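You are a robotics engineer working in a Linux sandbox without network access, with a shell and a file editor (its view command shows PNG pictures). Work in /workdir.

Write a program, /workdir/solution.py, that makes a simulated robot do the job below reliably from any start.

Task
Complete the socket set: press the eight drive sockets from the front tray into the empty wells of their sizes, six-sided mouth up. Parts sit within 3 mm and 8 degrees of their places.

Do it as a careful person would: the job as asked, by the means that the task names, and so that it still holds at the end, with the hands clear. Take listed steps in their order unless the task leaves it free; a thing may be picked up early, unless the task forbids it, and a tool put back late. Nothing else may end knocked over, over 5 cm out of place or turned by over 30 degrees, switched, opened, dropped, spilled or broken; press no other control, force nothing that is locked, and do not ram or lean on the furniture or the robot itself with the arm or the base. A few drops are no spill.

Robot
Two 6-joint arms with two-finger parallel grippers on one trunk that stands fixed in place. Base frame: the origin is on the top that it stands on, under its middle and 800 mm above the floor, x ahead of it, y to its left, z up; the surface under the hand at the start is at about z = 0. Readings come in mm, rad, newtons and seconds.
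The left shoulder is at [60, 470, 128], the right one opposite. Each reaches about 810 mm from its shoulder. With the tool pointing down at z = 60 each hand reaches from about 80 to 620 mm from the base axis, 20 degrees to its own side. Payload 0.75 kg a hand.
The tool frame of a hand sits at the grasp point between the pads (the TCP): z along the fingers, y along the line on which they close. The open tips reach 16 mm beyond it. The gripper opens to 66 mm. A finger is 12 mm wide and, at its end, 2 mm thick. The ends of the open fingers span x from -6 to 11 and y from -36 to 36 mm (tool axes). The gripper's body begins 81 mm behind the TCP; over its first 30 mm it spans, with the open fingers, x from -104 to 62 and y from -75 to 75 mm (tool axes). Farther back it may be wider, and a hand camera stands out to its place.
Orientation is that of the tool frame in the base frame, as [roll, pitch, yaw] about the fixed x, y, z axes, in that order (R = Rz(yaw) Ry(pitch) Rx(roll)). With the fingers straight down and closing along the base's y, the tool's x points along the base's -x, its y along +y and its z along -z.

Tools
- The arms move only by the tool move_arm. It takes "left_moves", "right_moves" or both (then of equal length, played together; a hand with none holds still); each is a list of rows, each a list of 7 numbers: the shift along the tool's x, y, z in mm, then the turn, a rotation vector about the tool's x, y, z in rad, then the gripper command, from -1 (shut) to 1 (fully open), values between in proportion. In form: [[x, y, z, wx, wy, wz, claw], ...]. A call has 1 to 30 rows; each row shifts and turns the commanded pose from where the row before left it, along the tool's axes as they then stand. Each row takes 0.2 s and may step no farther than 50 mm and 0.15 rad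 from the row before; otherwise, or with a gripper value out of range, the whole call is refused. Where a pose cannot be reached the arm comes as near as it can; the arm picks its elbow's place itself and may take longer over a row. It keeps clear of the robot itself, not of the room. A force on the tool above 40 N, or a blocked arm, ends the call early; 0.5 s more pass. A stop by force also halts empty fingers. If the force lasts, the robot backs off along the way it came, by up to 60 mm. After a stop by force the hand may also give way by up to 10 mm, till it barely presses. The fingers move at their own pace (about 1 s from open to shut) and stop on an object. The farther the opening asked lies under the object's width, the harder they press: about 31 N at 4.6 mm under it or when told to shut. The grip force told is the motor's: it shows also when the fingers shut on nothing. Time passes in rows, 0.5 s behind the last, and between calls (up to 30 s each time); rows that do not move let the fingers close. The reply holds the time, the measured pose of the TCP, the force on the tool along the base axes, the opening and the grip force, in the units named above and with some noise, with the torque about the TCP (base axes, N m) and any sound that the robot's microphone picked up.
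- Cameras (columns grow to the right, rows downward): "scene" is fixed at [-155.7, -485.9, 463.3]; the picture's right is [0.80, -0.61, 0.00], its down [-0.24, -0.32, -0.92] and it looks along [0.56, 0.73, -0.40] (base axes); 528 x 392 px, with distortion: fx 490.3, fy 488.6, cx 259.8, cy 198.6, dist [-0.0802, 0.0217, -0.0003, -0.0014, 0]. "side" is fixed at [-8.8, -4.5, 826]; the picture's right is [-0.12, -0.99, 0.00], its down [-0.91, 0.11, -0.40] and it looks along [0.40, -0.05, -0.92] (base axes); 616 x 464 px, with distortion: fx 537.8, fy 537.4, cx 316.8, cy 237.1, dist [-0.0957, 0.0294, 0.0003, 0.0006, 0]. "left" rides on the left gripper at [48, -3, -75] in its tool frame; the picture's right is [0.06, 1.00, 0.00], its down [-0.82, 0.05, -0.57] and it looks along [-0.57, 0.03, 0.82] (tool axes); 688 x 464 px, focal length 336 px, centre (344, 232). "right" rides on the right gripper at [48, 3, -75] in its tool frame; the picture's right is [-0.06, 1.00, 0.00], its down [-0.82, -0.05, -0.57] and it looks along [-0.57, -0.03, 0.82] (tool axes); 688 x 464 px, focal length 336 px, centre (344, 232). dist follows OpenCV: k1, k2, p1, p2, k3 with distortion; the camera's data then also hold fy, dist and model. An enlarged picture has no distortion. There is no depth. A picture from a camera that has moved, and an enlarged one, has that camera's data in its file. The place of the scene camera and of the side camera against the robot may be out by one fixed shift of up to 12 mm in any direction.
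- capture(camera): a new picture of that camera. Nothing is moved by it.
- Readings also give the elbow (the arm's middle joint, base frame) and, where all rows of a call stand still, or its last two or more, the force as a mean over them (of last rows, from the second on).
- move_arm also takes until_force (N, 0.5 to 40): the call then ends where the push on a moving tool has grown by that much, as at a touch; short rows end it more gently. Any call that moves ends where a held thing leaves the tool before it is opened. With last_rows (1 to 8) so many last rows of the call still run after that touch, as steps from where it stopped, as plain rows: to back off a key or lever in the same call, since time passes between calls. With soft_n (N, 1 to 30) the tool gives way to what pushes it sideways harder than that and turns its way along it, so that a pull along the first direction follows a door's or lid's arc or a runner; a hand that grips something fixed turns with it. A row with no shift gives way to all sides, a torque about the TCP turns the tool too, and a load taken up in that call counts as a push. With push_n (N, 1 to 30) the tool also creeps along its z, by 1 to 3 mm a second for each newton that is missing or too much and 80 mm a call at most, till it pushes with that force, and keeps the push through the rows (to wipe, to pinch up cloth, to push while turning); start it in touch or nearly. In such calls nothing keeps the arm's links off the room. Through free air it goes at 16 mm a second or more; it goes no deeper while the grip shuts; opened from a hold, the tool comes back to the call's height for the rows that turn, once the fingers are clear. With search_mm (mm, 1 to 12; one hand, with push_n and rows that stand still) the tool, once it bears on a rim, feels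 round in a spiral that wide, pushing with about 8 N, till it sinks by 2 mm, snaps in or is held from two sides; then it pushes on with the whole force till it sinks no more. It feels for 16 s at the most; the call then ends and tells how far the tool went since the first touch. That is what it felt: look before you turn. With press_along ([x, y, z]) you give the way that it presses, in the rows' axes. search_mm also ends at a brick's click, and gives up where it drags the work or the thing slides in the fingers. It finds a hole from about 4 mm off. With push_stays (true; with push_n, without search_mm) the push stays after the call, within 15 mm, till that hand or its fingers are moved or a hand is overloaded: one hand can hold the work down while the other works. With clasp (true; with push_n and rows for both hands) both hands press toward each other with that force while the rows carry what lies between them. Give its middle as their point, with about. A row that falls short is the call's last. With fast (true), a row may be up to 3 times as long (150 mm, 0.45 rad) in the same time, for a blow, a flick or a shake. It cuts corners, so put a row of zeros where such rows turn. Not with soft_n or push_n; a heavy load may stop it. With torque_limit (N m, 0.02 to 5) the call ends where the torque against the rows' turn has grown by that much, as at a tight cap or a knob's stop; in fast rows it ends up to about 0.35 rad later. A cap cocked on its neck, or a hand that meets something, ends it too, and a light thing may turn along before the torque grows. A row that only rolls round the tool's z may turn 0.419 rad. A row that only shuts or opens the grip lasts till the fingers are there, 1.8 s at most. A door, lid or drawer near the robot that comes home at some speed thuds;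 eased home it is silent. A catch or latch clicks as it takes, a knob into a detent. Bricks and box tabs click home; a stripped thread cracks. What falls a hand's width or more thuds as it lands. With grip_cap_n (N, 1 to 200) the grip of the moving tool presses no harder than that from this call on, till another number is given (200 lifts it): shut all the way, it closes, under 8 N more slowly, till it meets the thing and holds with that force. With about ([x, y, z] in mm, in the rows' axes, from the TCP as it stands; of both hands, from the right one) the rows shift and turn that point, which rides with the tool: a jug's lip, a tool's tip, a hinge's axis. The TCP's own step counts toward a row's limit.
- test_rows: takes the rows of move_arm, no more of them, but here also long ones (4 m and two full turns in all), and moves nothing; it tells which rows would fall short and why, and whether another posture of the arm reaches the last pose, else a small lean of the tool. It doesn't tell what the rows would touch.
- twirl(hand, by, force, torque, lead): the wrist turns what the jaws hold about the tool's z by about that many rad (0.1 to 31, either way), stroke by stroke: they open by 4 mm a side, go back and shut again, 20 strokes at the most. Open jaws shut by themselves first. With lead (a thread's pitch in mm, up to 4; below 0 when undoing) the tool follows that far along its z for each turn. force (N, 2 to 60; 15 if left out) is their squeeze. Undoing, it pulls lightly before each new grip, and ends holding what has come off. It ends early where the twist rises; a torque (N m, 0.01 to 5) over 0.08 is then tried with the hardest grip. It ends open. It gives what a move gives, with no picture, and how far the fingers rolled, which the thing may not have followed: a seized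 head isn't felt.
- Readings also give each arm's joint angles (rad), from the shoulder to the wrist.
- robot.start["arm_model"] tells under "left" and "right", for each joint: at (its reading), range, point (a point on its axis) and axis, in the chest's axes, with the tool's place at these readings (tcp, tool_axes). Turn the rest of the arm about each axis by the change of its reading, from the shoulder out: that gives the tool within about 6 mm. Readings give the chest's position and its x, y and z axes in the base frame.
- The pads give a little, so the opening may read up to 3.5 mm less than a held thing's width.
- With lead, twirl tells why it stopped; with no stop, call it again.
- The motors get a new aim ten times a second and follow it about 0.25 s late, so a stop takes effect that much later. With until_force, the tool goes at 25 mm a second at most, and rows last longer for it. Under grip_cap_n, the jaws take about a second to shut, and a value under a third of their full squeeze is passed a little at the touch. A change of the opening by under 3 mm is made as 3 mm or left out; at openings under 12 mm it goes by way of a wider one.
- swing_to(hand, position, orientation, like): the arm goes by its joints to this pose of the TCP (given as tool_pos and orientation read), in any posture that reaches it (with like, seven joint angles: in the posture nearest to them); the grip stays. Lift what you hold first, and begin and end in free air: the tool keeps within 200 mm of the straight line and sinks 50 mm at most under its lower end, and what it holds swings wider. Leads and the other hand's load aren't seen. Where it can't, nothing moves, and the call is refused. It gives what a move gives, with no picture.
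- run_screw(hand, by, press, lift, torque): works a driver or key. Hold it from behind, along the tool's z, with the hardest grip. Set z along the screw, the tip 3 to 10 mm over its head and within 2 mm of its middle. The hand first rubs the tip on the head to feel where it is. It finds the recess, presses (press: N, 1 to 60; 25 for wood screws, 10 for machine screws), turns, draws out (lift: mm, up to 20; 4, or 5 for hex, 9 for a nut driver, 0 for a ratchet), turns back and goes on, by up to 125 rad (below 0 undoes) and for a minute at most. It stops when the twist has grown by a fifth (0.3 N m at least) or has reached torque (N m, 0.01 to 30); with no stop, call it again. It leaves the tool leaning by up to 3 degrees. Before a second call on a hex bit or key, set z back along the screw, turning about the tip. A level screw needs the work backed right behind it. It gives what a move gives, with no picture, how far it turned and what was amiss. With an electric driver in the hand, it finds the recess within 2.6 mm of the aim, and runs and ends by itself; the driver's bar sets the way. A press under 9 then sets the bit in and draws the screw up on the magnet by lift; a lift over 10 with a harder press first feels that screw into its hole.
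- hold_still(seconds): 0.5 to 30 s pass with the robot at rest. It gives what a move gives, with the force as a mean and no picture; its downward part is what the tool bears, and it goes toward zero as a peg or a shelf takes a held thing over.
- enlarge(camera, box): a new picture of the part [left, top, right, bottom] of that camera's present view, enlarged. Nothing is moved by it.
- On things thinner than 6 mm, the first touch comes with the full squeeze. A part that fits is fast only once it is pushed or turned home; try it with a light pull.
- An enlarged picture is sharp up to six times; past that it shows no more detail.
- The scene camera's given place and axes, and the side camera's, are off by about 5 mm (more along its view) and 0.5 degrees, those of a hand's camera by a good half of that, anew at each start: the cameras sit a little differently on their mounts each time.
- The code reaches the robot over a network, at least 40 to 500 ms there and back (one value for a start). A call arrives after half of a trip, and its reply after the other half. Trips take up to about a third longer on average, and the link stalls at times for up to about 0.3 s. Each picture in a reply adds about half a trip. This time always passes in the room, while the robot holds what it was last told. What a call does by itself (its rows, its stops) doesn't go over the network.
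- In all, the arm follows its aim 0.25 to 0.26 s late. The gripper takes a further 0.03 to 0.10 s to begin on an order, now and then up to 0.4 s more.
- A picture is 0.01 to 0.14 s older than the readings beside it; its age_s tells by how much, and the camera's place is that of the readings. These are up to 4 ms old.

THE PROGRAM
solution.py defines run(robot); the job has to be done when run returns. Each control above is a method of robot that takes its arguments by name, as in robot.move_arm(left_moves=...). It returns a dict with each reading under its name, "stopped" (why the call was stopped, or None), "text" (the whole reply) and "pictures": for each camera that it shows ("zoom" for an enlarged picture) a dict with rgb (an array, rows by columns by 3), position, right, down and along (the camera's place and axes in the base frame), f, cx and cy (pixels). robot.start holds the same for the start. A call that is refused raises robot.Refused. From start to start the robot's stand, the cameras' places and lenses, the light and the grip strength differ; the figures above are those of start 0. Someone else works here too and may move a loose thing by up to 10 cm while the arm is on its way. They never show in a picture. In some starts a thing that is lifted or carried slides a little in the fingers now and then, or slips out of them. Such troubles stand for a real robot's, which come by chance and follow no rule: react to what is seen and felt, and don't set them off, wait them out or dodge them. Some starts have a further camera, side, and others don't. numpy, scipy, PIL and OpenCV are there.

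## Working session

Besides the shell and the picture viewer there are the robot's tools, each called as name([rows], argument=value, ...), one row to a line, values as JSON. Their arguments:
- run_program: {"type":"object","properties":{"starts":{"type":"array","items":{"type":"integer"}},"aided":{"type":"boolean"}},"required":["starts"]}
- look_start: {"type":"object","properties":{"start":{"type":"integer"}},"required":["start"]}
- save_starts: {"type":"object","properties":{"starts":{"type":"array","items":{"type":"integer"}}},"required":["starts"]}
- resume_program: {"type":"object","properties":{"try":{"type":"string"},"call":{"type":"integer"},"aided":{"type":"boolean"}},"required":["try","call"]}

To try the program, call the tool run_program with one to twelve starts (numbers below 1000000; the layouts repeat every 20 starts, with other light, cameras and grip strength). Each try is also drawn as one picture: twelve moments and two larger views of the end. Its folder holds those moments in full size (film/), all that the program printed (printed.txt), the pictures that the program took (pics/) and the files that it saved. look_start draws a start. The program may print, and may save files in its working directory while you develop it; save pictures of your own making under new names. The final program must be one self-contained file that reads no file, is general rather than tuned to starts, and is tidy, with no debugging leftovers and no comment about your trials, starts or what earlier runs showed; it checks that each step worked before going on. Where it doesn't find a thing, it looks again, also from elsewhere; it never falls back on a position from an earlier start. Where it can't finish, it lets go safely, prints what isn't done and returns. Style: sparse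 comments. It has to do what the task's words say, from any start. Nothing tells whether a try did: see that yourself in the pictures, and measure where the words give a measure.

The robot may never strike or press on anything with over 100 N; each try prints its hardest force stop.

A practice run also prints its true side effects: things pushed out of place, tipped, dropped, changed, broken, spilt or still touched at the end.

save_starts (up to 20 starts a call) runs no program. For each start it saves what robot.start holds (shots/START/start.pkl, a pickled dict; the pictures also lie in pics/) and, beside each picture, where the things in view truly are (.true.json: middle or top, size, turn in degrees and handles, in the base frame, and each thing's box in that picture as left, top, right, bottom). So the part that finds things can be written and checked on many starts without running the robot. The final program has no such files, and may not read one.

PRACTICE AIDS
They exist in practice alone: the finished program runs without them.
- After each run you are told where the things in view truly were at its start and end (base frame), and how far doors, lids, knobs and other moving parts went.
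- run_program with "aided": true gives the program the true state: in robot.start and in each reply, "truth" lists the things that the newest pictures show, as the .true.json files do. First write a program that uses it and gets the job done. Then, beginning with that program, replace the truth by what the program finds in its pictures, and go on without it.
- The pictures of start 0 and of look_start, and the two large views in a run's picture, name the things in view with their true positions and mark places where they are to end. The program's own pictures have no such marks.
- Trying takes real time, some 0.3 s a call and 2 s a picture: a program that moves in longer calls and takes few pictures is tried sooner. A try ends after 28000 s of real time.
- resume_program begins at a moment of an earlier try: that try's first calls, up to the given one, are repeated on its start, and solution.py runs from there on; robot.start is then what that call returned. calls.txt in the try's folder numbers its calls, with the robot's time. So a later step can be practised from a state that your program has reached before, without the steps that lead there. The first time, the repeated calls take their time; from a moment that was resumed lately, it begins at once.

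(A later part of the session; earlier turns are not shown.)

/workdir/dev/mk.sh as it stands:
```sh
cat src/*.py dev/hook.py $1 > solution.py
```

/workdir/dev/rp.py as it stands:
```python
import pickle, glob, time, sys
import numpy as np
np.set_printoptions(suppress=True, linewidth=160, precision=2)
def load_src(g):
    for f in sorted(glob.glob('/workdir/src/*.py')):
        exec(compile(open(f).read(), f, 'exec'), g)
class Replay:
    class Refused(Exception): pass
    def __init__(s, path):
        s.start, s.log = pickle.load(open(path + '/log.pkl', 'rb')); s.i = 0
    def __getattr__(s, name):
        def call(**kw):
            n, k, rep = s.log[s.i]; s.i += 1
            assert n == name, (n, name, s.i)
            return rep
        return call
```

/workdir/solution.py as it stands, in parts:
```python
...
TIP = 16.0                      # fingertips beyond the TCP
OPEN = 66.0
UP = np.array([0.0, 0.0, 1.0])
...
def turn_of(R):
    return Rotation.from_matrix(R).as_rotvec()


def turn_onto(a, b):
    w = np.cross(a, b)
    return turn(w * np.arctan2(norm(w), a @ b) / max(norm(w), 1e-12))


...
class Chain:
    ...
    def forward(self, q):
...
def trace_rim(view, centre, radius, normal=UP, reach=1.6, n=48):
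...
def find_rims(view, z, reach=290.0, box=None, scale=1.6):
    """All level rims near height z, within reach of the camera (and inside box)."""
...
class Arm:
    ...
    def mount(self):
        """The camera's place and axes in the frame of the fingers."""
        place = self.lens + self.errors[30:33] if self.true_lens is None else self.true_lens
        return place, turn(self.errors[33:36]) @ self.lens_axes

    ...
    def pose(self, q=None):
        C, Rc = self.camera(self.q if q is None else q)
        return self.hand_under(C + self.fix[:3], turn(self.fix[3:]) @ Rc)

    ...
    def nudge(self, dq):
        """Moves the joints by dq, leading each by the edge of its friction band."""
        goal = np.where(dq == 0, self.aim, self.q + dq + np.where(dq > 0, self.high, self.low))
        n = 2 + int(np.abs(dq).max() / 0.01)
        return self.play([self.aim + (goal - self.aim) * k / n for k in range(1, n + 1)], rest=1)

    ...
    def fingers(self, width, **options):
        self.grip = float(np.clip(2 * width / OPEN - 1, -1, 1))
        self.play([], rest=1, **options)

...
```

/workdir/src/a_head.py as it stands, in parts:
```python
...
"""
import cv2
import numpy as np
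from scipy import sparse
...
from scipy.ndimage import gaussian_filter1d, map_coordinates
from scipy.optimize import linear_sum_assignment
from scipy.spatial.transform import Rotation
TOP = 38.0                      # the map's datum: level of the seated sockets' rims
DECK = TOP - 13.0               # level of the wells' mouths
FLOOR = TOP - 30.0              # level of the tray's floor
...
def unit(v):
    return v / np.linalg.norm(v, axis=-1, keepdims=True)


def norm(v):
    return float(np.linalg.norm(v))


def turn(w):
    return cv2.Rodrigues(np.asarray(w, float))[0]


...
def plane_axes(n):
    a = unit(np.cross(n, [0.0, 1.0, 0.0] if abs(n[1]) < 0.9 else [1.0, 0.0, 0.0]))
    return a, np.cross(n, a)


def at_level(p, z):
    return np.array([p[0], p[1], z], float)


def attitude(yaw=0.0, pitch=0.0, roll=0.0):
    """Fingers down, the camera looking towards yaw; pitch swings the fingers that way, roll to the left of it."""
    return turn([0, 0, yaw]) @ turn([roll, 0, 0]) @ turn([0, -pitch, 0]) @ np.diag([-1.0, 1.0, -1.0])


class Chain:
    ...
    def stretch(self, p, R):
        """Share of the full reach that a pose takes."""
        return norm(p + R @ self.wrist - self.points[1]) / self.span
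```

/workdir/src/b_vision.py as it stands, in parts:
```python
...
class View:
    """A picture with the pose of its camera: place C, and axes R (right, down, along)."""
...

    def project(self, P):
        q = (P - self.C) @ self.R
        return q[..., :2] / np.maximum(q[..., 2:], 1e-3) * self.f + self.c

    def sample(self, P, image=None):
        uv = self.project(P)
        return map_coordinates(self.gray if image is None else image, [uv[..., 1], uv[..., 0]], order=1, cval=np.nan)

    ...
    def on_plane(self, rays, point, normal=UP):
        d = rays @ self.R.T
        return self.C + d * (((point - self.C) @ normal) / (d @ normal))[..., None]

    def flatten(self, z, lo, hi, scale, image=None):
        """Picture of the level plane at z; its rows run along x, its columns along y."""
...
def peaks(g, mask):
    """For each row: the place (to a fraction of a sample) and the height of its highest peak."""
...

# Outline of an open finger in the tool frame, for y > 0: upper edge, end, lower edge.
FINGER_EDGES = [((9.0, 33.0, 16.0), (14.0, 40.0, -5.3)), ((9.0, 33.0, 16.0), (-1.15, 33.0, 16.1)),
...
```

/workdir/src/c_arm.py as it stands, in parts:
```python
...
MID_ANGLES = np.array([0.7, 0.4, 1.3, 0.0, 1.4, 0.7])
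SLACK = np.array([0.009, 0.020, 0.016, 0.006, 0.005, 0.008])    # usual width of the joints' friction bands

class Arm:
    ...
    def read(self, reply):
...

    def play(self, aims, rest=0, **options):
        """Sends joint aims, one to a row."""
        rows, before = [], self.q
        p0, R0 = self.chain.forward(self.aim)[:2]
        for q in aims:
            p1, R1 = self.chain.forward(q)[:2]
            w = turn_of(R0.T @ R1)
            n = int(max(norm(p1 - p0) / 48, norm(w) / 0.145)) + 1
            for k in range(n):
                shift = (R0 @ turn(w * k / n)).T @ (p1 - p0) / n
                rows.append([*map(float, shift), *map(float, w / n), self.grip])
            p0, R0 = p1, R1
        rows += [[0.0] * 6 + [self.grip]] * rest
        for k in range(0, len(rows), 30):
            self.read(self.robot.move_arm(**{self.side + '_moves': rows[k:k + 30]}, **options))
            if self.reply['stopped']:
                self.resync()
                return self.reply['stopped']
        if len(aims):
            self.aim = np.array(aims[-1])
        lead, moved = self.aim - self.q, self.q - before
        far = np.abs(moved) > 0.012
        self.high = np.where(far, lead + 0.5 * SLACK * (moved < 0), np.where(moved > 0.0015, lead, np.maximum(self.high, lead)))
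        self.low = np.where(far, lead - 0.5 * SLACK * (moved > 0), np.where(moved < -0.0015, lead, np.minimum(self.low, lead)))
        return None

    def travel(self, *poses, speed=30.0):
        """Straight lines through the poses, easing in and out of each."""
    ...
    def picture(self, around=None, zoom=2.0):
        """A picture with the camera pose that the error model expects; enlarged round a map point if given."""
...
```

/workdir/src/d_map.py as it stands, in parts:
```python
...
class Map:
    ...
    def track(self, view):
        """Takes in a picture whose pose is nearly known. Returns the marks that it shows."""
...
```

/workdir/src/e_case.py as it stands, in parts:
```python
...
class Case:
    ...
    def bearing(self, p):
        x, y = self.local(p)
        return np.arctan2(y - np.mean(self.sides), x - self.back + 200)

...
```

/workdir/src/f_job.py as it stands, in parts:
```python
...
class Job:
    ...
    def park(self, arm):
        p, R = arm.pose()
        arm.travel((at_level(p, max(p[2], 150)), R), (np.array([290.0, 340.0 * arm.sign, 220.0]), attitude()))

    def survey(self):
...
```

```bash
cd /workdir && sed -i 's/^DECK = TOP - 13.0 /DECK = TOP - 11.0 /' src/a_head.py && python - <<'EOF'
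s = open('src/e_case.py').read()
s += '''
SPOKES = np.array([[np.cos(a), np.sin(a), 0] for a in np.arange(72) * np.pi / 36])


def lifted(view, P, z):
    """Where the lines of sight to the points pass the level z."""
    return (P + (view.C - P) * ((z - P[..., 2:]) / (view.C[2] - P[..., 2:])))[..., :2]


def find_circle(views, guess, span, radii, sign, visible, scale=4.0):
    """The best level circle near guess that is brighter outside (sign 1) or inside (-1): score, middle, radius."""
    half = span + radii.max() + 2
    lo, steps = guess[:2] - half, np.arange(-span, span + 0.1, 0.5)
    grid = np.stack(np.meshgrid(steps, steps, indexing='ij'), -1) + guess[:2]
    ij = np.rint((grid[:, :, None, None] + radii[:, None, None] * SPOKES[:, :2] - lo) * scale).astype(int)
    i, j = ij[..., 0], ij[..., 1]
    score, count = 0, 20
    for view in views:
        flat = cv2.GaussianBlur(np.log(view.flatten(guess[2], lo, lo + 2 * half, scale) + 8), (0, 0), 1.6)
        gx, gy = (g[i, j] for g in np.gradient(flat, 1 / scale))
        ok = visible(view, np.dstack([*(lo[:, None, None] + np.indices(flat.shape) / scale), np.full(flat.shape, guess[2])]))[i, j]
        edge = sign * (gx * SPOKES[:, 0] + gy * SPOKES[:, 1]) - np.abs(gx * SPOKES[:, 1] - gy * SPOKES[:, 0])
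        score, count = score + (ok * np.tanh(np.maximum(edge, 0) / 0.3)).sum(-1), count + ok.sum(-1)
    score = score / count
    i, j, k = np.unravel_index(score.argmax(), score.shape)
    return score.max(), at_level(grid[i, j], guess[2]), radii[k]


def refine_circle(views, c, r, sign, visible, spread):
    """Middle and radius to a fraction of a pixel; the level may change by about spread."""
    off, level, pull = np.arange(-1.5, 1.5, 0.05), c[2], (0.3 / spread) ** 2
    for window in (1.0, 0.7, 0.5):
        A, b = [], []
        for view in views:
            profile = view.sample(c + SPOKES[:, None] * (r + off)[:, None])
            i, height = peaks(sign * gaussian_filter1d(profile, 5, axis=1, order=1) / 0.05, np.abs(off) < window)
            d = c + r * SPOKES - view.C
            ok = (height > 2) & visible(view, view.C + d)
            A.append(np.column_stack([SPOKES[:, :2], -(d * SPOKES).sum(1) / d[:, 2], np.ones(len(d))])[ok])
            b.append((off[0] + 0.05 * i)[ok])
        A, b, x = np.vstack(A), np.concatenate(b), np.zeros(4)
        for _ in range(8):
            w = 1 / (1 + ((b - A @ x) / 0.25) ** 2) ** 2
            x = np.linalg.solve(A.T @ (A * w[:, None]) + np.diag([0.01, 0.01, pull, 0.01]),
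                                A.T @ (w * b) + [0, 0, pull * (level - c[2]), 0])
        c, r = c + x[:3], r + x[3]
    return c, r


class Well:
    """An empty well, measured by the edges of its mouth and floor and kept relative to its two neighbours."""

    def __init__(self, views, gap, seated):
        middle, width, self.neighbours = gap
        posts = [m for m in seated if norm(m.p - middle) < 60]

        def in_sight(view, P):
            return np.all([np.linalg.norm(lifted(view, P, z) - m.p[:2], axis=-1) > m.outer + 1.3
                           for m in posts for z in (DECK + 1, DECK + 6, TOP)], axis=0)

        def through_mouth(view, P):
            return in_sight(view, P) & (np.linalg.norm(lifted(view, P, DECK) - mouth[:2], axis=-1) < wide - 1)

        self.mouth_score, mouth, wide = find_circle(views, middle, 5, np.arange(-4, 2, 0.4) + width / 2, 1, in_sight)
        mouth, wide = refine_circle(views, mouth, wide, 1, in_sight, 0.01)
        self.floor_score, floor, radius = max(
            (find_circle(views, at_level(mouth, z), 1.5, np.arange(wide - 4.8, wide - 1.5, 0.3), -1, through_mouth)
             for z in np.arange(-30, -23, 1.5) + TOP), key=lambda found: found[0])
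        floor, self.radius = refine_circle(views, floor, radius, -1, through_mouth, 2.0)
        self.depth = TOP - floor[2] + 0.8
        self.offset = floor - np.mean([m.p for m in self.neighbours], axis=0)
        self.score = min(self.mouth_score + 0.1, self.floor_score) * (norm((floor - mouth)[:2]) < 2)

    def at(self, z):
        return at_level(np.mean([m.p for m in self.neighbours], axis=0) + self.offset, z)


'''
open('src/e_case.py', 'w').write(s)

s = open('src/b_vision.py').read()
s = s.replace('''# Outline of an open finger''', '''def circle_pose(view, rim, mid, centre, normal):
    """Middle and normal of the circle of radius mid that a traced rim shows, and the misfit in mm."""
    a, b = plane_axes(normal)

    def misfit(x):
        P = view.on_plane(rim.rays, x[:3], unit(normal + x[3] * a + x[4] * b))
        return np.r_[(np.linalg.norm(P - x[:3], axis=1) - mid) * norm(centre - view.C) / norm(x[:3] - view.C), 0.05 * x[3:]]

    fit = least_squares(misfit, np.r_[centre, 0, 0], loss='soft_l1', f_scale=0.04, x_scale=[1, 1, 1, 0.1, 0.1])
    return fit.x[:3], unit(normal + fit.x[3] * a + fit.x[4] * b), float(np.median(np.abs(fit.fun)))


# Outline of an open finger''')
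s = s.replace('''    def project(self, P):
        q = (P - self.C) @ self.R''', '''    def posed(self, C, R):
        other = copy.copy(self)
        other.C, other.R = C, R
        return other

    def project(self, P):
        q = (P - self.C) @ self.R''', 1)
open('src/b_vision.py', 'w').write(s)
s = open('src/a_head.py').read()
s = s.replace('import cv2\n', 'import copy\n\nimport cv2\n').replace('import linear_sum_assignment', 'import least_squares, linear_sum_assignment')
open('src/a_head.py', 'w').write(s)

s = open('src/f_job.py').read()
s += '''
    def find_wells(self):
        self.wells = []
        gaps = self.case.gaps()
        for arm in self.arms:
            mine = [g for g in gaps if min(self.arms, key=lambda a: norm(g[0] - a.chain.points[1])) is arm]
            for gap in sorted(mine, key=lambda g: -abs(self.case.bearing(g[0]))):
                views = []
                for swing in (0.7, -0.7):
                    arm.travel(arm.stance(gap[0], np.array([15.0, 0, 70]), swing))
                    views.append(arm.picture(gap[0], 2.0))
                    self.map.track(views[-1])
                well = Well(views, gap, self.case.seated)
                print(well.at(0).round(2), 'scores %.2f %.2f' % (well.mouth_score, well.floor_score), 'd %.1f depth %.1f' % (2 * well.radius, well.depth))
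                if well.score > 0.42:
                    self.wells.append(well)
            self.park(arm)
'''
open('src/f_job.py', 'w').write(s)

s = open('src/c_arm.py').read()
s = s.replace('''    def play(self, aims''', '''    def heading(self, p):
        d = p - self.chain.points[1]
        return np.arctan2(d[1], d[0])

    def stance(self, target, point, swing=0.0):
        """A pose that has a point of the hand at target: fingers down, leaning outwards only as reach demands."""
        yaw = self.heading(target)
        for lean in np.arange(0, 0.9, 0.03):
            R = attitude(yaw, lean) @ turn([0, 0, swing])
            if self.chain.stretch(target - R @ point, R) < STRETCH:
                break
        return target - R @ point, R

    def play(self, aims''')
s = s.replace("SLACK = np", "STRETCH = 0.96                                                  # share of the full reach that is used\nSLACK = np")
open('src/c_arm.py', 'w').write(s)
EOF
cat > dev/hook.py <<'EOF'


# ---- development harness
import pickle, time, traceback, os
np.set_printoptions(suppress=True, linewidth=200, precision=2)
class Rec:
    def __init__(s, robot):
        s._r, s.start, s.Refused, s.log = robot, robot.start, robot.Refused, []
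    def __getattr__(s, name):
        f = getattr(s._r, name)
        def call(**kw):
            rep = f(**kw); s.log.append((name, kw, rep)); return rep
        return call
    def save(s):
        pickle.dump((s.start, s.log), open('log.pkl', 'wb'))
class _P(pickle.Pickler):
    def persistent_id(s, o):
        if isinstance(o, Rec): return 'robot'
        if isinstance(o, type) and globals().get(o.__name__) is o and o.__name__ != 'Rotation': return 'class:' + o.__name__
        if isinstance(o, np.ndarray) and o.ndim >= 2 and o.shape[0] > 300 and o.shape[1] > 300: return 'image'
def keep(job, name):
    _P(open(name + '.job', 'wb')).dump(job); print('kept', name, 'at call', len(job.robot.log))
def restore(robot, path):
    class U(pickle.Unpickler):
        def persistent_load(s, k):
            return robot if k == 'robot' else None if k == 'image' else globals()[k[6:]]
    return U(open(path, 'rb')).load()
def truth(robot, near):
    for n, k, rep in reversed(robot.log):
        if rep.get('truth'):
            ts = [t for t in rep['truth'] if 'socket' in t['name']]
            t = min(ts, key=lambda t: norm(np.array(t.get('middle', t.get('top')))[:2] - near[:2]))
            return {k: v for k, v in t.items() if k not in ('box', 'name')}
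EOF
cat > dev/exp2.py <<'EOF'
def run(robot):
    robot = Rec(robot)
    try:
        job = Job(robot); job.survey(); job.find_wells()
        keep(job, 'wells')
    finally:
        robot.save()
EOF
sh dev/mk.sh dev/exp2.py; python - <<'EOF'
import pickle
s, log = pickle.load(open('/workdir/runs/009_start0/log.pkl','rb'))
print(log[2][2]['truth'][0]); print(log[1][2]['text'])
EOF
```

```text
{'name': 'three-eighths drive socket', 'centre': [311.0, 108.0, 23.0], 'size': [30.0, 30.0, 30.0], 'yaw': -90.0, 'tilt': 0, 'foot_top_z': [8.0, 38.0]}
clock: 6.1
left_tool_pos: [260.4, 50.1, 168.8]
left_orientation: [3.135, -0.002, 3.14]
left_wrist_force: [-2.7, 6.6, -1.6]
left_moment: [0.06, 0.05, -0.07]
left_grip_width: 66.0
left_finger_force: 0.1
left_joint angles: [1.126, 0.382, 0.0, 1.241, -0.002, 1.525, 1.124]
left_elbow: [131.8, 319.1, 384.1]
right_tool_pos: [288.9, -340.1, 220.1]
right_orientation: [3.129, 0.0, -3.138]
right_wrist_force: [3.1, 2.6, 2.1]
right_moment: [-0.06, -0.04, -0.05]
right_grip_width: 66.0
right_finger_force: 0.0
right_joint angles: [0.51, -0.319, 0.0, 1.929, 0.01, 1.527, 0.503]
right_elbow: [27.1, -488.1, 432.0]
left joints allow a turn about the tool's z of: [4.189, -1.92]
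chest position: [0.0, -0.1, 128.1]
chest axes: [[1.0, 0.0, 0.0], [0.0, 1.0, 0.0], [0.0, 0.0, 1.0]]
```

run_program(starts=[0], aided=true)

```text
start 0: the program ran to its end; ended at 192 s after 73 calls; force stops 0; side effects: none; picture: runs/010_start0/film.png
truly, at the start (base frame, mm): three-eighths drive socket middle [311.0, 108.0, 23.0], turned -90.0 degrees; three-eighths drive socket middle [310.0, -64.0, 23.0], turned -90.0 degrees; three-eighths drive socket middle [310.0, 22.0, 23.0], turned 83.0 degrees; three-eighths drive socket middle [329.0, 151.0, 21.0], turned 83.0 degrees; three-eighths drive socket middle [310.0, -150.0, 21.0], turned 78.0 degrees; three-eighths drive socket middle [328.0, -21.0, 21.0], turned 87.0 degrees; quarter drive socket middle [329.0, 65.0, 20.0], turned 80.0 degrees; quarter drive socket middle [320.0, -116.0, 20.0], turned -9.0 degrees; small ratchet reversing lever middle [401.0, 144.0, 36.0], turned to -24.0 degrees (shut -24.0, open 24.0); small ratchet release button middle [402.0, 163.0, 36.0], slid to -0.0 (shut 0.0, open 2.0); small ratchet middle [402.0, 102.0, 30.0], turned -90.0 degrees; quarter drive socket middle [342.0, -218.0, 26.0], turned 153.0 degrees; quarter drive socket middle [309.0, -218.0, 26.0], turned -12.0 degrees; quarter drive socket middle [294.0, -218.0, 26.0], turned 159.0 degrees; quarter drive socket middle [360.0, -218.0, 26.0], turned 87.0 degrees; quarter drive socket middle [324.0, 220.0, 26.0], turned 90.0 degrees
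truly, at the end (base frame, mm): three-eighths drive socket middle [311.0, 108.0, 23.0], turned -90.0 degrees; three-eighths drive socket middle [310.0, -64.0, 23.0], turned -90.0 degrees; three-eighths drive socket middle [310.0, 22.0, 23.0], turned 83.0 degrees; three-eighths drive socket middle [329.0, 151.0, 21.0], turned 83.0 degrees; three-eighths drive socket middle [310.0, -150.0, 21.0], turned 78.0 degrees; three-eighths drive socket middle [328.0, -21.0, 21.0], turned 87.0 degrees; quarter drive socket middle [329.0, 65.0, 20.0], turned 80.0 degrees; quarter drive socket middle [320.0, -116.0, 20.0], turned -9.0 degrees; flange nut middle [310.0, 282.0, 23.0], turned -90.0 degrees; wide stud washer middle [310.0, 282.0, 19.0], turned -90.0 degrees; steel parts dish middle [320.0, -430.0, 21.0], turned -90.0 degrees; quarter drive socket middle [279.0, -218.0, 26.0], turned -173.0 degrees; quarter drive socket middle [294.0, -218.0, 26.0], turned 159.0 degrees; quarter drive socket middle [309.0, -218.0, 26.0], turned -12.0 degrees; quarter drive socket middle [264.0, -218.0, 26.0], turned -21.0 degrees; quarter drive socket middle [292.0, 220.0, 26.0], turned 36.0 degrees
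truly, parts that move: small ratchet reversing lever turns from -24 (shut) to 24 (open) degrees: -24 at the start, -24 to -24 on the way, -24 at the end; small ratchet release button slides from 0 (shut) to 2 (open) mm: -0 at the start, -0 to -0 on the way, -0 at the end; large ratchet release button slides from 0 (shut) to 2 (open) mm: -0 at the start, -0 to -0 on the way, -0 at the end; large ratchet reversing lever turns from -24 (shut) to 24 (open) degrees: -24 at the start, -24 to -24 on the way, -24 at the end
[278.5 219.2   0. ] scores 0.65 0.55 d 9.4 depth 24.1
[488.01 215.67   0.  ] scores 0.57 0.77 d 14.6 depth 26.6
[512.13 172.71   0.  ] scores 0.62 0.81 d 18.7 depth 26.9
[509.51  94.68   0.  ] scores 0.54 0.53 d 24.9 depth 30.5
[507.91  27.97   0.  ] scores 0.52 0.61 d 28.1 depth 29.9
[ 324.41 -219.43    0.  ] scores 0.70 0.64 d 12.1 depth 24.5
[ 419.33 -214.01    0.  ] scores 0.20 0.19 d 22.9 depth 23.4
[ 513.17 -152.8     0.  ] scores 0.56 0.73 d 16.6 depth 26.7
[509.97 -58.01   0.  ] scores 0.55 0.66 d 20.9 depth 27.9
kept wells at call 73
```

```bash
cd /workdir && cat > dev/lab.py <<'EOF'


def step_to(arm, point, miss, w, joints):
    t, S, points, axes = arm.chain.forward(arm.q)
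    J = np.vstack([np.cross(axes, t + S @ point - points).T, 60 * axes.T])[:, joints]
    W = np.diag([10, 10, 10, 1, 1, 1.0])
    dq = np.zeros(6)
    dq[joints] = np.linalg.lstsq(W @ J, W @ np.r_[miss, 60 * w], rcond=None)[0]
    return dq

def creep(arm, point, goal, R, step=4.0, tol=0.5, joints=[0, 1, 2, 4], n=20, tag=''):
    for k in range(n):
        p0, R0 = arm.pose()
        miss, w = goal - (p0 + R0 @ point), turn_of(R @ R0.T)
        print('  ', tag, 'miss', miss.round(2), 'w', np.degrees(w).round(1), 'lead', (1e3 * (arm.aim - arm.q)).round(0), 'F', arm.force)
        if norm(miss[:2]) < tol and abs(miss[2]) < 0.8:
            return True
        miss[2] = np.clip(miss[2], -step, step)
        dq = step_to(arm, point, miss, w, joints)
        dq[np.abs(dq) < [0.0003, 0.0004, 0.0004, 0.003, 0.002, 0.01]] = 0
        stop = arm.nudge(dq)
        if stop: print('STOP', stop); return False

def held(job, arm, sock, top, axis):
    p, R = arm.pose()
    view = arm.picture(p + R @ top, 4.0)
    place, axes = arm.mount()
    B = turn_onto(-axis, UP)
    local = view.posed(B @ (place - top), B @ axes)
    rims = [r for r in find_rims(local, 0.0, box=(np.array([-30, -30.]), np.array([30, 30.]))) if abs(r.mid / sock.mid - 1) < 0.15]
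    if not rims: print('no held rim'); return None
    rim = min(rims, key=lambda r: norm(r.centre))
    c, n = rim.centre, UP
    for _ in range(2):
        c, n, e = circle_pose(local, rim, sock.mid, c, n)
        rim = trace_rim(local, c, sock.outer, n, reach=0.8, n=96) or rim
    c, n, e = circle_pose(local, rim, sock.mid, c, n)
    t2, a2 = top + B.T @ c, -B.T @ n
    print('held top', t2.round(2), 'axis', np.degrees(a2[:2]).round(1), 'e %.3f cover %.2f' % (e, rim.cover), 'width', arm.width, arm.squeeze)
    return t2, a2

def plan(job, sock, well):
    best = None
    for arm in job.arms:
        for pitch in np.arange(0, 0.7, 0.03):
            ok = True
            for p in (sock.p + 15 * UP, well.at(70.0)):
                R = attitude(arm.heading(p), pitch)
                ok &= arm.chain.stretch(p - R @ [3, 0, 8], R) < STRETCH
            if ok:
                if best is None or pitch < best[1]: best = arm, pitch
                break
    return best

def pick(job, sock, well, depth=8.0):
    arm, pitch = plan(job, sock, well)
    print('PICK', arm.side, 'pitch', round(np.degrees(pitch)), sock.p, 2 * sock.outer)
    G = np.array([3.0, 0, TIP - depth])
    R = attitude(arm.heading(sock.p), pitch)
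    arm.grip = 2 * (2 * sock.outer + 16) / OPEN - 1
    arm.travel((sock.p + 35 * UP - R @ G, R))
    job.map.track(arm.picture())
    print('fix', arm.fix.round(3), sock.p)
    creep(arm, G, sock.p + 20 * UP, R, 8, tol=3, joints=[0, 1, 2, 3, 4, 5], tag='a')
    creep(arm, G, sock.p, R, 6, tag='b')
    arm.picture()
    arm.fingers(0)
    print('closed', arm.width, arm.squeeze, truth(job.robot, sock.p))
    sock.present = False
    axis = R.T @ -UP
    h = held(job, arm, sock, G, axis)
    p, R1 = arm.pose()
    arm.travel((p + 55 * UP, R1))
    h = held(job, arm, sock, G, axis)
    print(truth(job.robot, sock.p))
    return arm, pitch, h

def hover(job, arm, pitch, h, sock, well, L):
    top, axis = h
    R = attitude(arm.heading(well.at(0)), pitch)
    R = turn_onto(R @ axis, -UP) @ R
    foot = top + axis * L
    arm.travel((well.at(66.0) - R @ foot, R))
    top, axis = held(job, arm, sock, top, axis)
    R = turn_onto(R @ axis, -UP) @ R
    foot = top + axis * L
    creep(arm, foot, well.at(50.0), R, 6, tol=2, joints=[0, 1, 2, 3, 4, 5], tag='c')
    shown = job.map.track(arm.picture())
    print('shown', len(shown), 'fix', arm.fix.round(3), truth(job.robot, well.at(0)), arm.pose()[0] + arm.pose()[1] @ (top + foot) / 2)
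    return top, axis, foot, R
EOF
cat > dev/exp3.py <<'EOF'
def run(robot):
    robot = Rec(robot)
    try:
        job = restore(robot, '/workdir/runs/010_start0/wells.job')
        sock = min(job.map.marks, key=lambda m: norm(m.p[:2] - [329, 150]))
        well = min(job.wells, key=lambda w: norm(w.at(0)[:2] - [511, 175]))
        L = 27.0
        arm, pitch, h = pick(job, sock, well)
        top, axis, foot, R = hover(job, arm, pitch, h, sock, well, L)
        creep(arm, foot, well.at(31.0), R, 4, tag='d')
        arm.picture()
        keep(job, 'above')
        creep(arm, foot, well.at(20.0), R, 3, tag='e', n=8)
        held(job, arm, sock, top, axis)
        arm.picture()
        print(truth(robot, well.at(0)))
        arm.fingers(2 * sock.outer + 7)
        arm.picture()
        print(truth(robot, well.at(0)))
        p, R1 = arm.pose()
        arm.travel((p + 35 * UP, R1))
        arm.picture()
        print(truth(robot, well.at(0)))
        keep(job, 'released')
    finally:
        robot.save()
EOF
cat > dev/mk.sh <<'EOF'
cat src/*.py dev/hook.py "$@" > solution.py
EOF
sed -i "s/t.get('middle', t.get('top'))/t['centre']/" dev/hook.py
sh dev/mk.sh dev/lab.py dev/exp3.py; ls runs/010_start0
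```

```text
calls.txt
film
film.png
log.pkl
pics
printed.txt
solution.py
wells.job
```

resume_program(try="010_start0", call=73, aided=true)

```text
start 0: the program crashed; ended at 230 s after 30 calls; force stops 0; side effects: socket38in is still touched; picture: runs/011_start0/film.png
truly, at the start (base frame, mm): three-eighths drive socket middle [311.0, 108.0, 23.0], turned -90.0 degrees; three-eighths drive socket middle [310.0, -64.0, 23.0], turned -90.0 degrees; three-eighths drive socket middle [310.0, 22.0, 23.0], turned 83.0 degrees; three-eighths drive socket middle [329.0, 151.0, 21.0], turned 83.0 degrees; three-eighths drive socket middle [310.0, -150.0, 21.0], turned 78.0 degrees; three-eighths drive socket middle [328.0, -21.0, 21.0], turned 87.0 degrees; quarter drive socket middle [329.0, 65.0, 20.0], turned 80.0 degrees; quarter drive socket middle [320.0, -116.0, 20.0], turned -9.0 degrees; small ratchet reversing lever middle [401.0, 144.0, 36.0], turned to -24.0 degrees (shut -24.0, open 24.0); small ratchet release button middle [402.0, 163.0, 36.0], slid to -0.0 (shut 0.0, open 2.0); small ratchet middle [402.0, 102.0, 30.0], turned -90.0 degrees; quarter drive socket middle [342.0, -218.0, 26.0], turned 153.0 degrees; quarter drive socket middle [309.0, -218.0, 26.0], turned -12.0 degrees; quarter drive socket middle [294.0, -218.0, 26.0], turned 159.0 degrees; quarter drive socket middle [360.0, -218.0, 26.0], turned 87.0 degrees; quarter drive socket middle [324.0, 220.0, 26.0], turned 90.0 degrees
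truly, at the end (base frame, mm): three-eighths drive socket middle [311.0, 108.0, 23.0], turned -90.0 degrees; three-eighths drive socket middle [310.0, -64.0, 23.0], turned -90.0 degrees; three-eighths drive socket middle [310.0, 22.0, 23.0], turned 83.0 degrees; three-eighths drive socket middle [327.0, 153.0, 72.0], turned 83.0 degrees; three-eighths drive socket middle [310.0, -150.0, 21.0], turned 78.0 degrees; three-eighths drive socket middle [328.0, -21.0, 21.0], turned 87.0 degrees; quarter drive socket middle [329.0, 65.0, 20.0], turned 80.0 degrees; quarter drive socket middle [320.0, -116.0, 20.0], turned -9.0 degrees; small ratchet reversing lever middle [401.0, 144.0, 36.0], turned to -24.0 degrees (shut -24.0, open 24.0); small ratchet release button middle [402.0, 163.0, 36.0], slid to -0.0 (shut 0.0, open 2.0); quarter drive socket middle [324.0, 220.0, 26.0], turned 90.0 degrees; quarter drive socket middle [341.0, 220.0, 26.0], turned 88.0 degrees; quarter drive socket middle [307.0, 220.0, 26.0], turned -105.0 degrees; quarter drive socket middle [360.0, 220.0, 26.0], turned 89.0 degrees; small ratchet middle [402.0, 102.0, 30.0], turned -90.0 degrees; quarter drive socket middle [292.0, 220.0, 26.0], turned 36.0 degrees
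truly, parts that move: small ratchet reversing lever turns from -24 (shut) to 24 (open) degrees: -24 at the start, -24 to -24 on the way, -24 at the end; small ratchet release button slides from 0 (shut) to 2 (open) mm: -0 at the start, -0 to -0 on the way, -0 at the end; large ratchet release button slides from 0 (shut) to 2 (open) mm: -0 at the start, -0 to -0 on the way, -0 at the end; large ratchet reversing lever turns from -24 (shut) to 24 (open) degrees: -24 at the start, -24 to -24 on the way, -24 at the end
.  2. -6. -3.] F [-1.   2.2  1.5]
   b miss [-1.98  2.51 -0.92] w [0.4 0.4 0.5] lead [3. 6. 8. 1. 1. 1.] F [ 1.4 -1.5  1.3]
   b miss [ 0.41 -0.17  0.89] w [-0.1  0.   0.4] lead [-7. -4.  6.  2.  5. -1.] F [ 2.2 -3.   0.2]
   b miss [-0.02 -1.34  0.87] w [-0.2 -0.2  0.2] lead [-4. -5. -8.  0.  1. -1.] F [-2.7  1.8 -1.1]
   b miss [-0.2  -1.15  0.62] w [-0.2 -0.1  0.2] lead [ 5. -6. -9.  0.  1. -1.] F [-1.9  2.2 -1.5]
   b miss [-0.45 -0.98  0.39] w [-0.1 -0.1  0.3] lead [ 7. -7. -9.  1. -1.  0.] F [-0.7  1.3 -1.1]
   b miss [-0.12  1.99 -0.37] w [0.2 0.3 0.6] lead [ 4. -8. -7.  1.  5. -1.] F [ 1.8 -3.  -1.9]
   b miss [ 1.34 -0.46  1.43] w [-0.2  0.   0.5] lead [-6. -7.  1.  2.  9. -1.] F [ 3.8 -3.7 -0.2]
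   b miss [ 0.89 -2.66  0.41] w [-0.5 -0.4  0.2] lead [-3. -7. -8.  1. -1. -1.] F [-1.1  2.2 -1.6]
   b miss [-1.38 -0.16 -0.23] w [0.1 0.2 0.2] lead [ 6. -6. -9.  1.  1. -2.] F [ 0.   0.4 -2. ]
   b miss [-0.55  0.31 -0.07] w [0.2 0.1 0.3] lead [ 8.  6. -9. -2.  6.  1.] F [-2.   2.4 -0.4]
   b miss [ 1.14  0.67 -0.28] w [-0.1 -0.   0.7] lead [ 4.  7. -8.  1.  5.  2.] F [-2.2  2.6 -0.2]
   b miss [-0.17 -0.71 -0.28] w [-0.1 -0.2  0.3] lead [-1.  7. -8. -2.  3.  2.] F [-3.3  3.8 -0.1]
   b miss [-1.18 -0.44 -0.29] w [0.  0.  0.2] lead [ 6.  6.  2.  0.  0. -1.] F [-0.7 -0.2  1.6]
   b miss [-0.35  0.77 -0.05] w [0.1 0.2 0.4] lead [ 4.  6.  3.  3.  3. -2.] F [ 0.7 -0.7  2.1]
   b miss [0.6  0.76 0.37] w [0.1 0.  0.5] lead [-1.  6.  3. -1.  5. -0.] F [ 0.  -1.3  1.7]
   b miss [0.51 0.14 0.48] w [-0.  -0.1  0.6] lead [-2. -8.  2. -1.  4.  4.] F [ 1.5 -2.4 -0.4]
   b miss [ 0.13 -0.8   0.19] w [-0.  -0.2  0.5] lead [-1. -9. -9. -3.  1.  5.] F [-0.7  1.4 -2.3]
closed 18.4 31.6 {'centre': [329.0, 151.0, 21.0], 'size': [21.0, 21.0, 27.0], 'yaw': 83.0, 'tilt': 0, 'foot_top_z': [8.0, 35.0]}
no held rim
no held rim
{'centre': [327.0, 154.0, 72.0], 'size': [21.0, 21.0, 27.0], 'yaw': 83.0, 'tilt': 1, 'foot_top_z': [58.0, 85.0]}
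Traceback (most recent call last):
  File "solution.py", line 987, in run
    top, axis, foot, R = hover(job, arm, pitch, h, sock, well, L)
                         ~~~~~^^^^^^^^^^^^^^^^^^^^^^^^^^^^^^^^^^^
  File "solution.py", line 967, in hover
    top, axis = h
    ^^^^^^^^^
TypeError: cannot unpack non-iterable NoneType object
```

```bash
cd /workdir && head -12 runs/011_start0/printed.txt; ls runs/011_start0/pics; python - <<'EOF'
import pickle, cv2, numpy as np
s, log = pickle.load(open('/workdir/runs/011_start0/log.pkl','rb'))
ims = [list(r['pictures'].values())[0]['rgb'] for n,k,r in log if r.get('pictures')]
ims = [cv2.resize(i, (516, 348)) for i in ims]
cv2.imwrite('v/a.png', np.vstack([np.hstack(ims[:2]), np.hstack(ims[2:4])])[..., ::-1])
EOF
```

```text
PICK left pitch 0 [330.28 150.41  34.69] 19.732388689544262
fix [ 0.12  0.08 -0.04 -0.    0.    0.  ] [330.29 150.44  34.67]
   a miss [  0.67  -2.63 -13.63] w [ 0.  -0.1 -0.4] lead [  5.  12. -18.  -2.   6.  -9.] F [-3.5  4.4  0.1]
   a miss [ 0.45  1.12 -6.49] w [-0.1  0.1  0.2] lead [ 2. 11. -5.  2.  1. -7.] F [-1.5  1.4  0.5]
   a miss [-1.17  3.29 -1.55] w [0.3 0.4 0.4] lead [-3.  8.  5.  2.  2. -4.] F [1.  0.  2.3]
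   a miss [-0.11  1.91 -0.16] w [0.1 0.2 0.4] lead [-7. -2. 10.  2.  2. -3.] F [ 1.3 -3.2 -0.4]
   b miss [ -0.11   1.91 -20.16] w [0.1 0.2 0.4] lead [-7. -2. 10.  2.  2. -3.] F [ 1.3 -3.2 -0.4]
   b miss [  0.83  -1.32 -13.37] w [-0.1  0.1  0.3] lead [-6. 11.  1.  2.  7. -3.] F [ 0.5 -1.   2.2]
   b miss [ 1.6  -2.26 -5.92] w [-0.8 -0.5  0.3] lead [ 2.  7.  2.  2. -6. -3.] F [-1.   2.2  1.5]
   b miss [-1.98  2.51 -0.92] w [0.4 0.4 0.5] lead [3. 6. 8. 1. 1. 1.] F [ 1.4 -1.5  1.3]
   b miss [ 0.41 -0.17  0.89] w [-0.1  0.   0.4] lead [-7. -4.  6.  2.  5. -1.] F [ 2.2 -3.   0.2]
   b miss [-0.02 -1.34  0.87] w [-0.2 -0.2  0.2] lead [-4. -5. -8.  0.  1. -1.] F [-2.7  1.8 -1.1]
098_left.json
098_left.png
125_left.json
125_left.png
127_zoom.json
127_zoom.png
129_zoom.json
129_zoom.png
```

View /workdir/v/a.png

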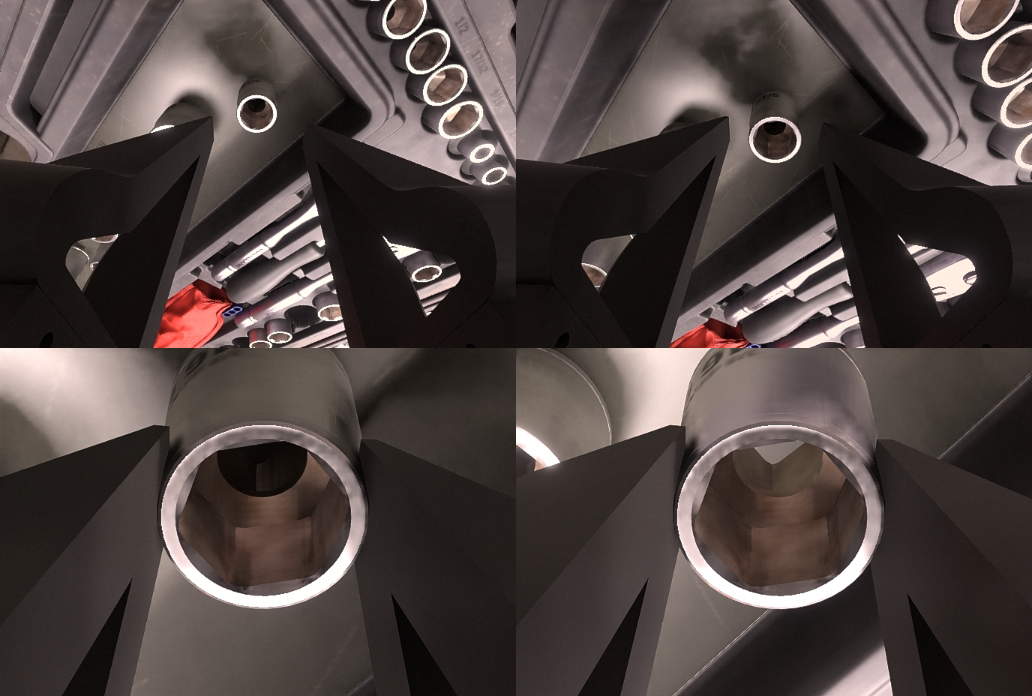

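```bash
cd /workdir && cat >> dev/rp.py <<'EOF'
def load_all(g, *files):
    load_src(g)
    for f in ('dev/hook.py',) + files: exec(compile(open('/workdir/' + f).read(), f, 'exec'), g)
def pics_of(path):
    s, log = pickle.load(open(path + '/log.pkl', 'rb'))
    return [list(r['pictures'].values())[0] for n, k, r in log if r.get('pictures')]
EOF
cat > dev/u7.py <<'EOF'
from rp import *
load_all(globals())
job = restore(None, 'runs/010_start0/wells.job'); arm = job.arms[0]
pics = pics_of('runs/011_start0')
place, axes = arm.mount(); top = np.array([3, 0, 8.]); axis = np.array([0, 0, 1.])
out = []
for pic in pics[2:]:
    B = turn_onto(-axis, UP); print(B)
    local = View(pic).posed(B @ (place - top), B @ axes)
    out.append(local.flatten(0, np.array([-20, -20.]), np.array([20, 20.]), 8))
    for r in find_rims(local, 0.0, box=(np.array([-30, -30.]), np.array([30, 30.]))): print(r.centre, r.mid, r.cover)
    r = trace_rim(local, np.zeros(3), 9.9); print(r and {k: v for k, v in r.__dict__.items() if k != 'rays'})
EOF
python dev/u7.py
```

```text
[[1. 0. 0.]
 [0. 1. 0.]
 [0. 0. 1.]]
{'centre': array([0.18, 0.47, 0.  ]), 'outer': np.float64(9.501171102762697), 'mid': np.float64(8.825522877216814), 'wall': np.float64(1.3512964510917664), 'cover': np.float64(0.7291666666666666), 'both': np.float64(0.6458333333333334), 'oval': np.float64(0.006983910159280722), 'bright': np.float32(225.46843)}
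[[1. 0. 0.]
 [0. 1. 0.]
 [0. 0. 1.]]
{'centre': array([0.15, 0.46, 0.  ]), 'outer': np.float64(9.53141884152291), 'mid': np.float64(8.813056480851747), 'wall': np.float64(1.4367247213423253), 'cover': np.float64(0.7708333333333334), 'both': np.float64(0.6875), 'oval': np.float64(0.00721588644627822), 'bright': np.float32(225.23436)}
```

```bash
cd /workdir && sed -i 's/    B = turn_onto(-axis, UP)$/    B = turn_onto(attitude() @ axis, -UP) @ attitude()/; s/tol=0.5, joints/tol=1.0, joints/' dev/lab.py && sh dev/mk.sh dev/lab.py dev/exp3.py
```

```text
(no output)
```

resume_program(try="010_start0", call=73, aided=true)

```text
start 0: the program ran to its end; ended at 243 s after 42 calls; force stops 0; side effects: none; picture: runs/012_start0/film.png
truly, at the start (base frame, mm): three-eighths drive socket middle [311.0, 108.0, 23.0], turned -90.0 degrees; three-eighths drive socket middle [310.0, -64.0, 23.0], turned -90.0 degrees; three-eighths drive socket middle [310.0, 22.0, 23.0], turned 83.0 degrees; three-eighths drive socket middle [329.0, 151.0, 21.0], turned 83.0 degrees; three-eighths drive socket middle [310.0, -150.0, 21.0], turned 78.0 degrees; three-eighths drive socket middle [328.0, -21.0, 21.0], turned 87.0 degrees; quarter drive socket middle [329.0, 65.0, 20.0], turned 80.0 degrees; quarter drive socket middle [320.0, -116.0, 20.0], turned -9.0 degrees; small ratchet reversing lever middle [401.0, 144.0, 36.0], turned to -24.0 degrees (shut -24.0, open 24.0); small ratchet release button middle [402.0, 163.0, 36.0], slid to -0.0 (shut 0.0, open 2.0); small ratchet middle [402.0, 102.0, 30.0], turned -90.0 degrees; quarter drive socket middle [342.0, -218.0, 26.0], turned 153.0 degrees; quarter drive socket middle [309.0, -218.0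, 26.0], turned -12.0 degrees; quarter drive socket middle [294.0, -218.0, 26.0], turned 159.0 degrees; quarter drive socket middle [360.0, -218.0, 26.0], turned 87.0 degrees; quarter drive socket middle [324.0, 220.0, 26.0], turned 90.0 degrees
truly, at the end (base frame, mm): three-eighths drive socket middle [311.0, 108.0, 23.0], turned -90.0 degrees; three-eighths drive socket middle [310.0, -64.0, 23.0], turned -90.0 degrees; three-eighths drive socket middle [310.0, 22.0, 23.0], turned 83.0 degrees; three-eighths drive socket middle [513.0, 174.0, 36.0], turned 103.0 degrees; three-eighths drive socket middle [310.0, -150.0, 21.0], turned 78.0 degrees; three-eighths drive socket middle [328.0, -21.0, 21.0], turned 87.0 degrees; quarter drive socket middle [329.0, 65.0, 20.0], turned 80.0 degrees; quarter drive socket middle [320.0, -116.0, 20.0], turned -9.0 degrees; large ratchet release button middle [471.0, 166.0, 36.0], slid to -0.0 (shut 0.0, open 2.0); three-eighths drive socket middle [512.0, 198.0, 25.0], turned -110.0 degrees; three-eighths drive socket middle [510.0, 151.0, 25.0], turned -99.0 degrees; large ratchet reversing lever middle [469.0, 142.0, 36.0], turned to -24.0 degrees (shut -24.0, open 24.0); three-eighths drive socket middle [508.0, 216.0, 25.0], turned -116.0 degrees; three-eighths drive socket middle [510.0, 125.0, 23.0], turned -61.0 degrees; three-eighths drive socket middle [468.0, 217.0, 25.0], turned 129.0 degrees; three-eighths drive socket middle [448.0, 218.0, 25.0], turned 164.0 degrees
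truly, parts that move: small ratchet reversing lever turns from -24 (shut) to 24 (open) degrees: -24 at the start, -24 to -24 on the way, -24 at the end; small ratchet release button slides from 0 (shut) to 2 (open) mm: -0 at the start, -0 to -0 on the way, -0 at the end; large ratchet release button slides from 0 (shut) to 2 (open) mm: -0 at the start, -0 to -0 on the way, -0 at the end; large ratchet reversing lever turns from -24 (shut) to 24 (open) degrees: -24 at the start, -24 to -24 on the way, -24 at the end
.3]
   c miss [-0.39  0.04 -0.13] w [ 0.2 -0.  -0.2] lead [ -4. -13.   7.  -7.  -1.   5.] F [ 7.2 -4.3  0.8]
shown 2 fix [ 0.03  0.02 -0.18 -0.    0.   -0.  ] {'centre': [511.0, 174.0, 64.0], 'size': [21.0, 21.0, 27.0], 'yaw': 100.0, 'tilt': 1, 'foot_top_z': [50.0, 78.0]} [513.25 173.76  63.44]
   d miss [ -0.49   0.02 -18.94] w [ 0.2  0.  -0.2] lead [ -4. -13.   7.  -7.  -1.   5.] F [ 7.2 -4.3  0.8]
   d miss [  0.65  -0.76 -12.88] w [ 0.1 -0.1 -0.4] lead [ 0.  4. -4. -8.  7.  2.] F [-2.   0.5 -0.4]
   d miss [ -0.28  -0.23 -11.23] w [ 0.2  0.  -0.4] lead [ 1.  7. -2. -8.  4.  2.] F [ 0.4 -1.7  1.2]
   d miss [ 0.06 -0.27 -5.89] w [-0.  -0.3 -0.4] lead [ 1.  2.  3. -8. -0.  2.] F [-2.9  2.1  0.6]
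   d miss [-0.68  0.12 -1.33] w [ 0.2 -0.  -0.4] lead [  2. -15.   4.  -8.   2.   2.] F [ 7.4 -5.3 -0.6]
   d miss [-0.96  0.19 -0.81] w [ 0.2  0.1 -0.4] lead [  2. -15.   7.  -7.   2.   2.] F [ 5.8 -4.7  0.4]
   d miss [ 0.65 -0.56  1.06] w [ 0.  -0.3 -0.4] lead [  3. -15.   4.  -8.   2.   2.] F [ 6.9 -4.6 -0.5]
   d miss [ 1.43 -0.69  0.81] w [ 0.  -0.4 -0.4] lead [  3. -15.  -8.  -9.  -1.   2.] F [-1.1  1.1 -2. ]
   d miss [-0.35 -0.43  0.27] w [ 0.1  0.  -0.3] lead [ -4. -14. -10.  -6.   2.   2.] F [-0.5 -1.3 -1.9]
kept above at call 28
   e miss [ -0.35  -0.43 -10.73] w [ 0.1  0.  -0.3] lead [ -4. -14. -10.  -6.   2.   2.] F [-0.5 -1.3 -1.9]
   e miss [-0.22 -0.15 -8.38] w [ 0.1  0.1 -0.3] lead [ 3.  5.  1. -6.  5.  2.] F [ 2.1 -1.4  1.1]
   e miss [ 0.01 -0.14 -6.42] w [ 0.  -0.  -0.3] lead [ 4.  7.  2. -6.  3.  2.] F [-2.8  2.1  2.7]
   e miss [-0.07 -0.09 -6.27] w [ 0.  -0.  -0.3] lead [ 4.  9.  7. -6. -4.  2.] F [0.8 1.3 7.8]
   e miss [-1.75  0.73 -5.64] w [ 0.3  0.4 -0.3] lead [ 4. 12.  9. -6. -0.  3.] F [ 5.2 -2.1  7.6]
   e miss [-2.36  0.91 -5.16] w [ 0.4  0.7 -0.5] lead [ 4. 18.  8. -4. 15. -2.] F [ 8.5 -3.9 10.7]
   e miss [-1.36  0.45 -5.4 ] w [ 0.   0.1 -0.5] lead [ 5. 15.  6. -5.  3. -2.] F [-5.2  3.8  7.1]
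   e miss [-2.65  1.32 -4.47] w [ 0.3  0.6 -0.5] lead [ 5. 16. 20. -4.  5. -2.] F [ 7.9 -4.6 11.8]
held top [0.27 0.46 8.54] axis [ 8.2 -1.8] e 0.037 cover 0.69 width 18.4 31.2
{'centre': [511.0, 174.0, 39.0], 'size': [21.0, 21.0, 27.0], 'yaw': 101.0, 'tilt': 10, 'foot_top_z': [24.0, 55.0]}
{'centre': [513.0, 174.0, 36.0], 'size': [21.0, 21.0, 27.0], 'yaw': 103.0, 'tilt': 28, 'foot_top_z': [18.0, 54.0]}
{'centre': [513.0, 174.0, 36.0], 'size': [21.0, 21.0, 27.0], 'yaw': 103.0, 'tilt': 28, 'foot_top_z': [18.0, 54.0]}
kept released at call 42
```

```bash
cd /workdir && grep -n "held\|closed\|shown" runs/012_start0/printed.txt; cat > dev/sheet.py <<'EOF'
import sys, cv2, numpy as np
from rp import pics_of
ims = [p['rgb'] for p in pics_of('runs/' + sys.argv[1])]
print(len(ims))
sel = [ims[int(k)] for k in sys.argv[2:]]
n = 2 if len(sel) <= 4 else 3
w = 1032 // n; h = int(w * 464 / 688)
sel = [cv2.resize(i, (w, h), interpolation=cv2.INTER_AREA) for i in sel]
while len(sel) % n: sel.append(sel[0] * 0)
cv2.imwrite('v/a.png', np.vstack([np.hstack(sel[i:i+n]) for i in range(0, len(sel), n)])[..., ::-1])
EOF
python dev/sheet.py 012_start0 -5 -4 -3 -1
```

```text
12:closed 18.4 30.7 {'centre': [329.0, 151.0, 21.0], 'size': [21.0, 21.0, 27.0], 'yaw': 83.0, 'tilt': 0, 'foot_top_z': [8.0, 35.0]}
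13:held top [1.49 0.42 7.83] axis [-1.  0.] e 0.016 cover 0.96 width 18.4 30.7
14:held top [1.45 0.44 7.87] axis [-0.9 -0.2] e 0.026 cover 0.93 width 18.4 30.7
16:held top [1.5  0.42 7.82] axis [-1.   0.3] e 0.015 cover 0.84 width 18.4 30.2
20:shown 2 fix [ 0.03  0.02 -0.18 -0.    0.   -0.  ] {'centre': [511.0, 174.0, 64.0], 'size': [21.0, 21.0, 27.0], 'yaw': 100.0, 'tilt': 1, 'foot_top_z': [50.0, 78.0]} [513.25 173.76  63.44]
39:held top [0.27 0.46 8.54] axis [ 8.2 -1.8] e 0.037 cover 0.69 width 18.4 31.2
11
```

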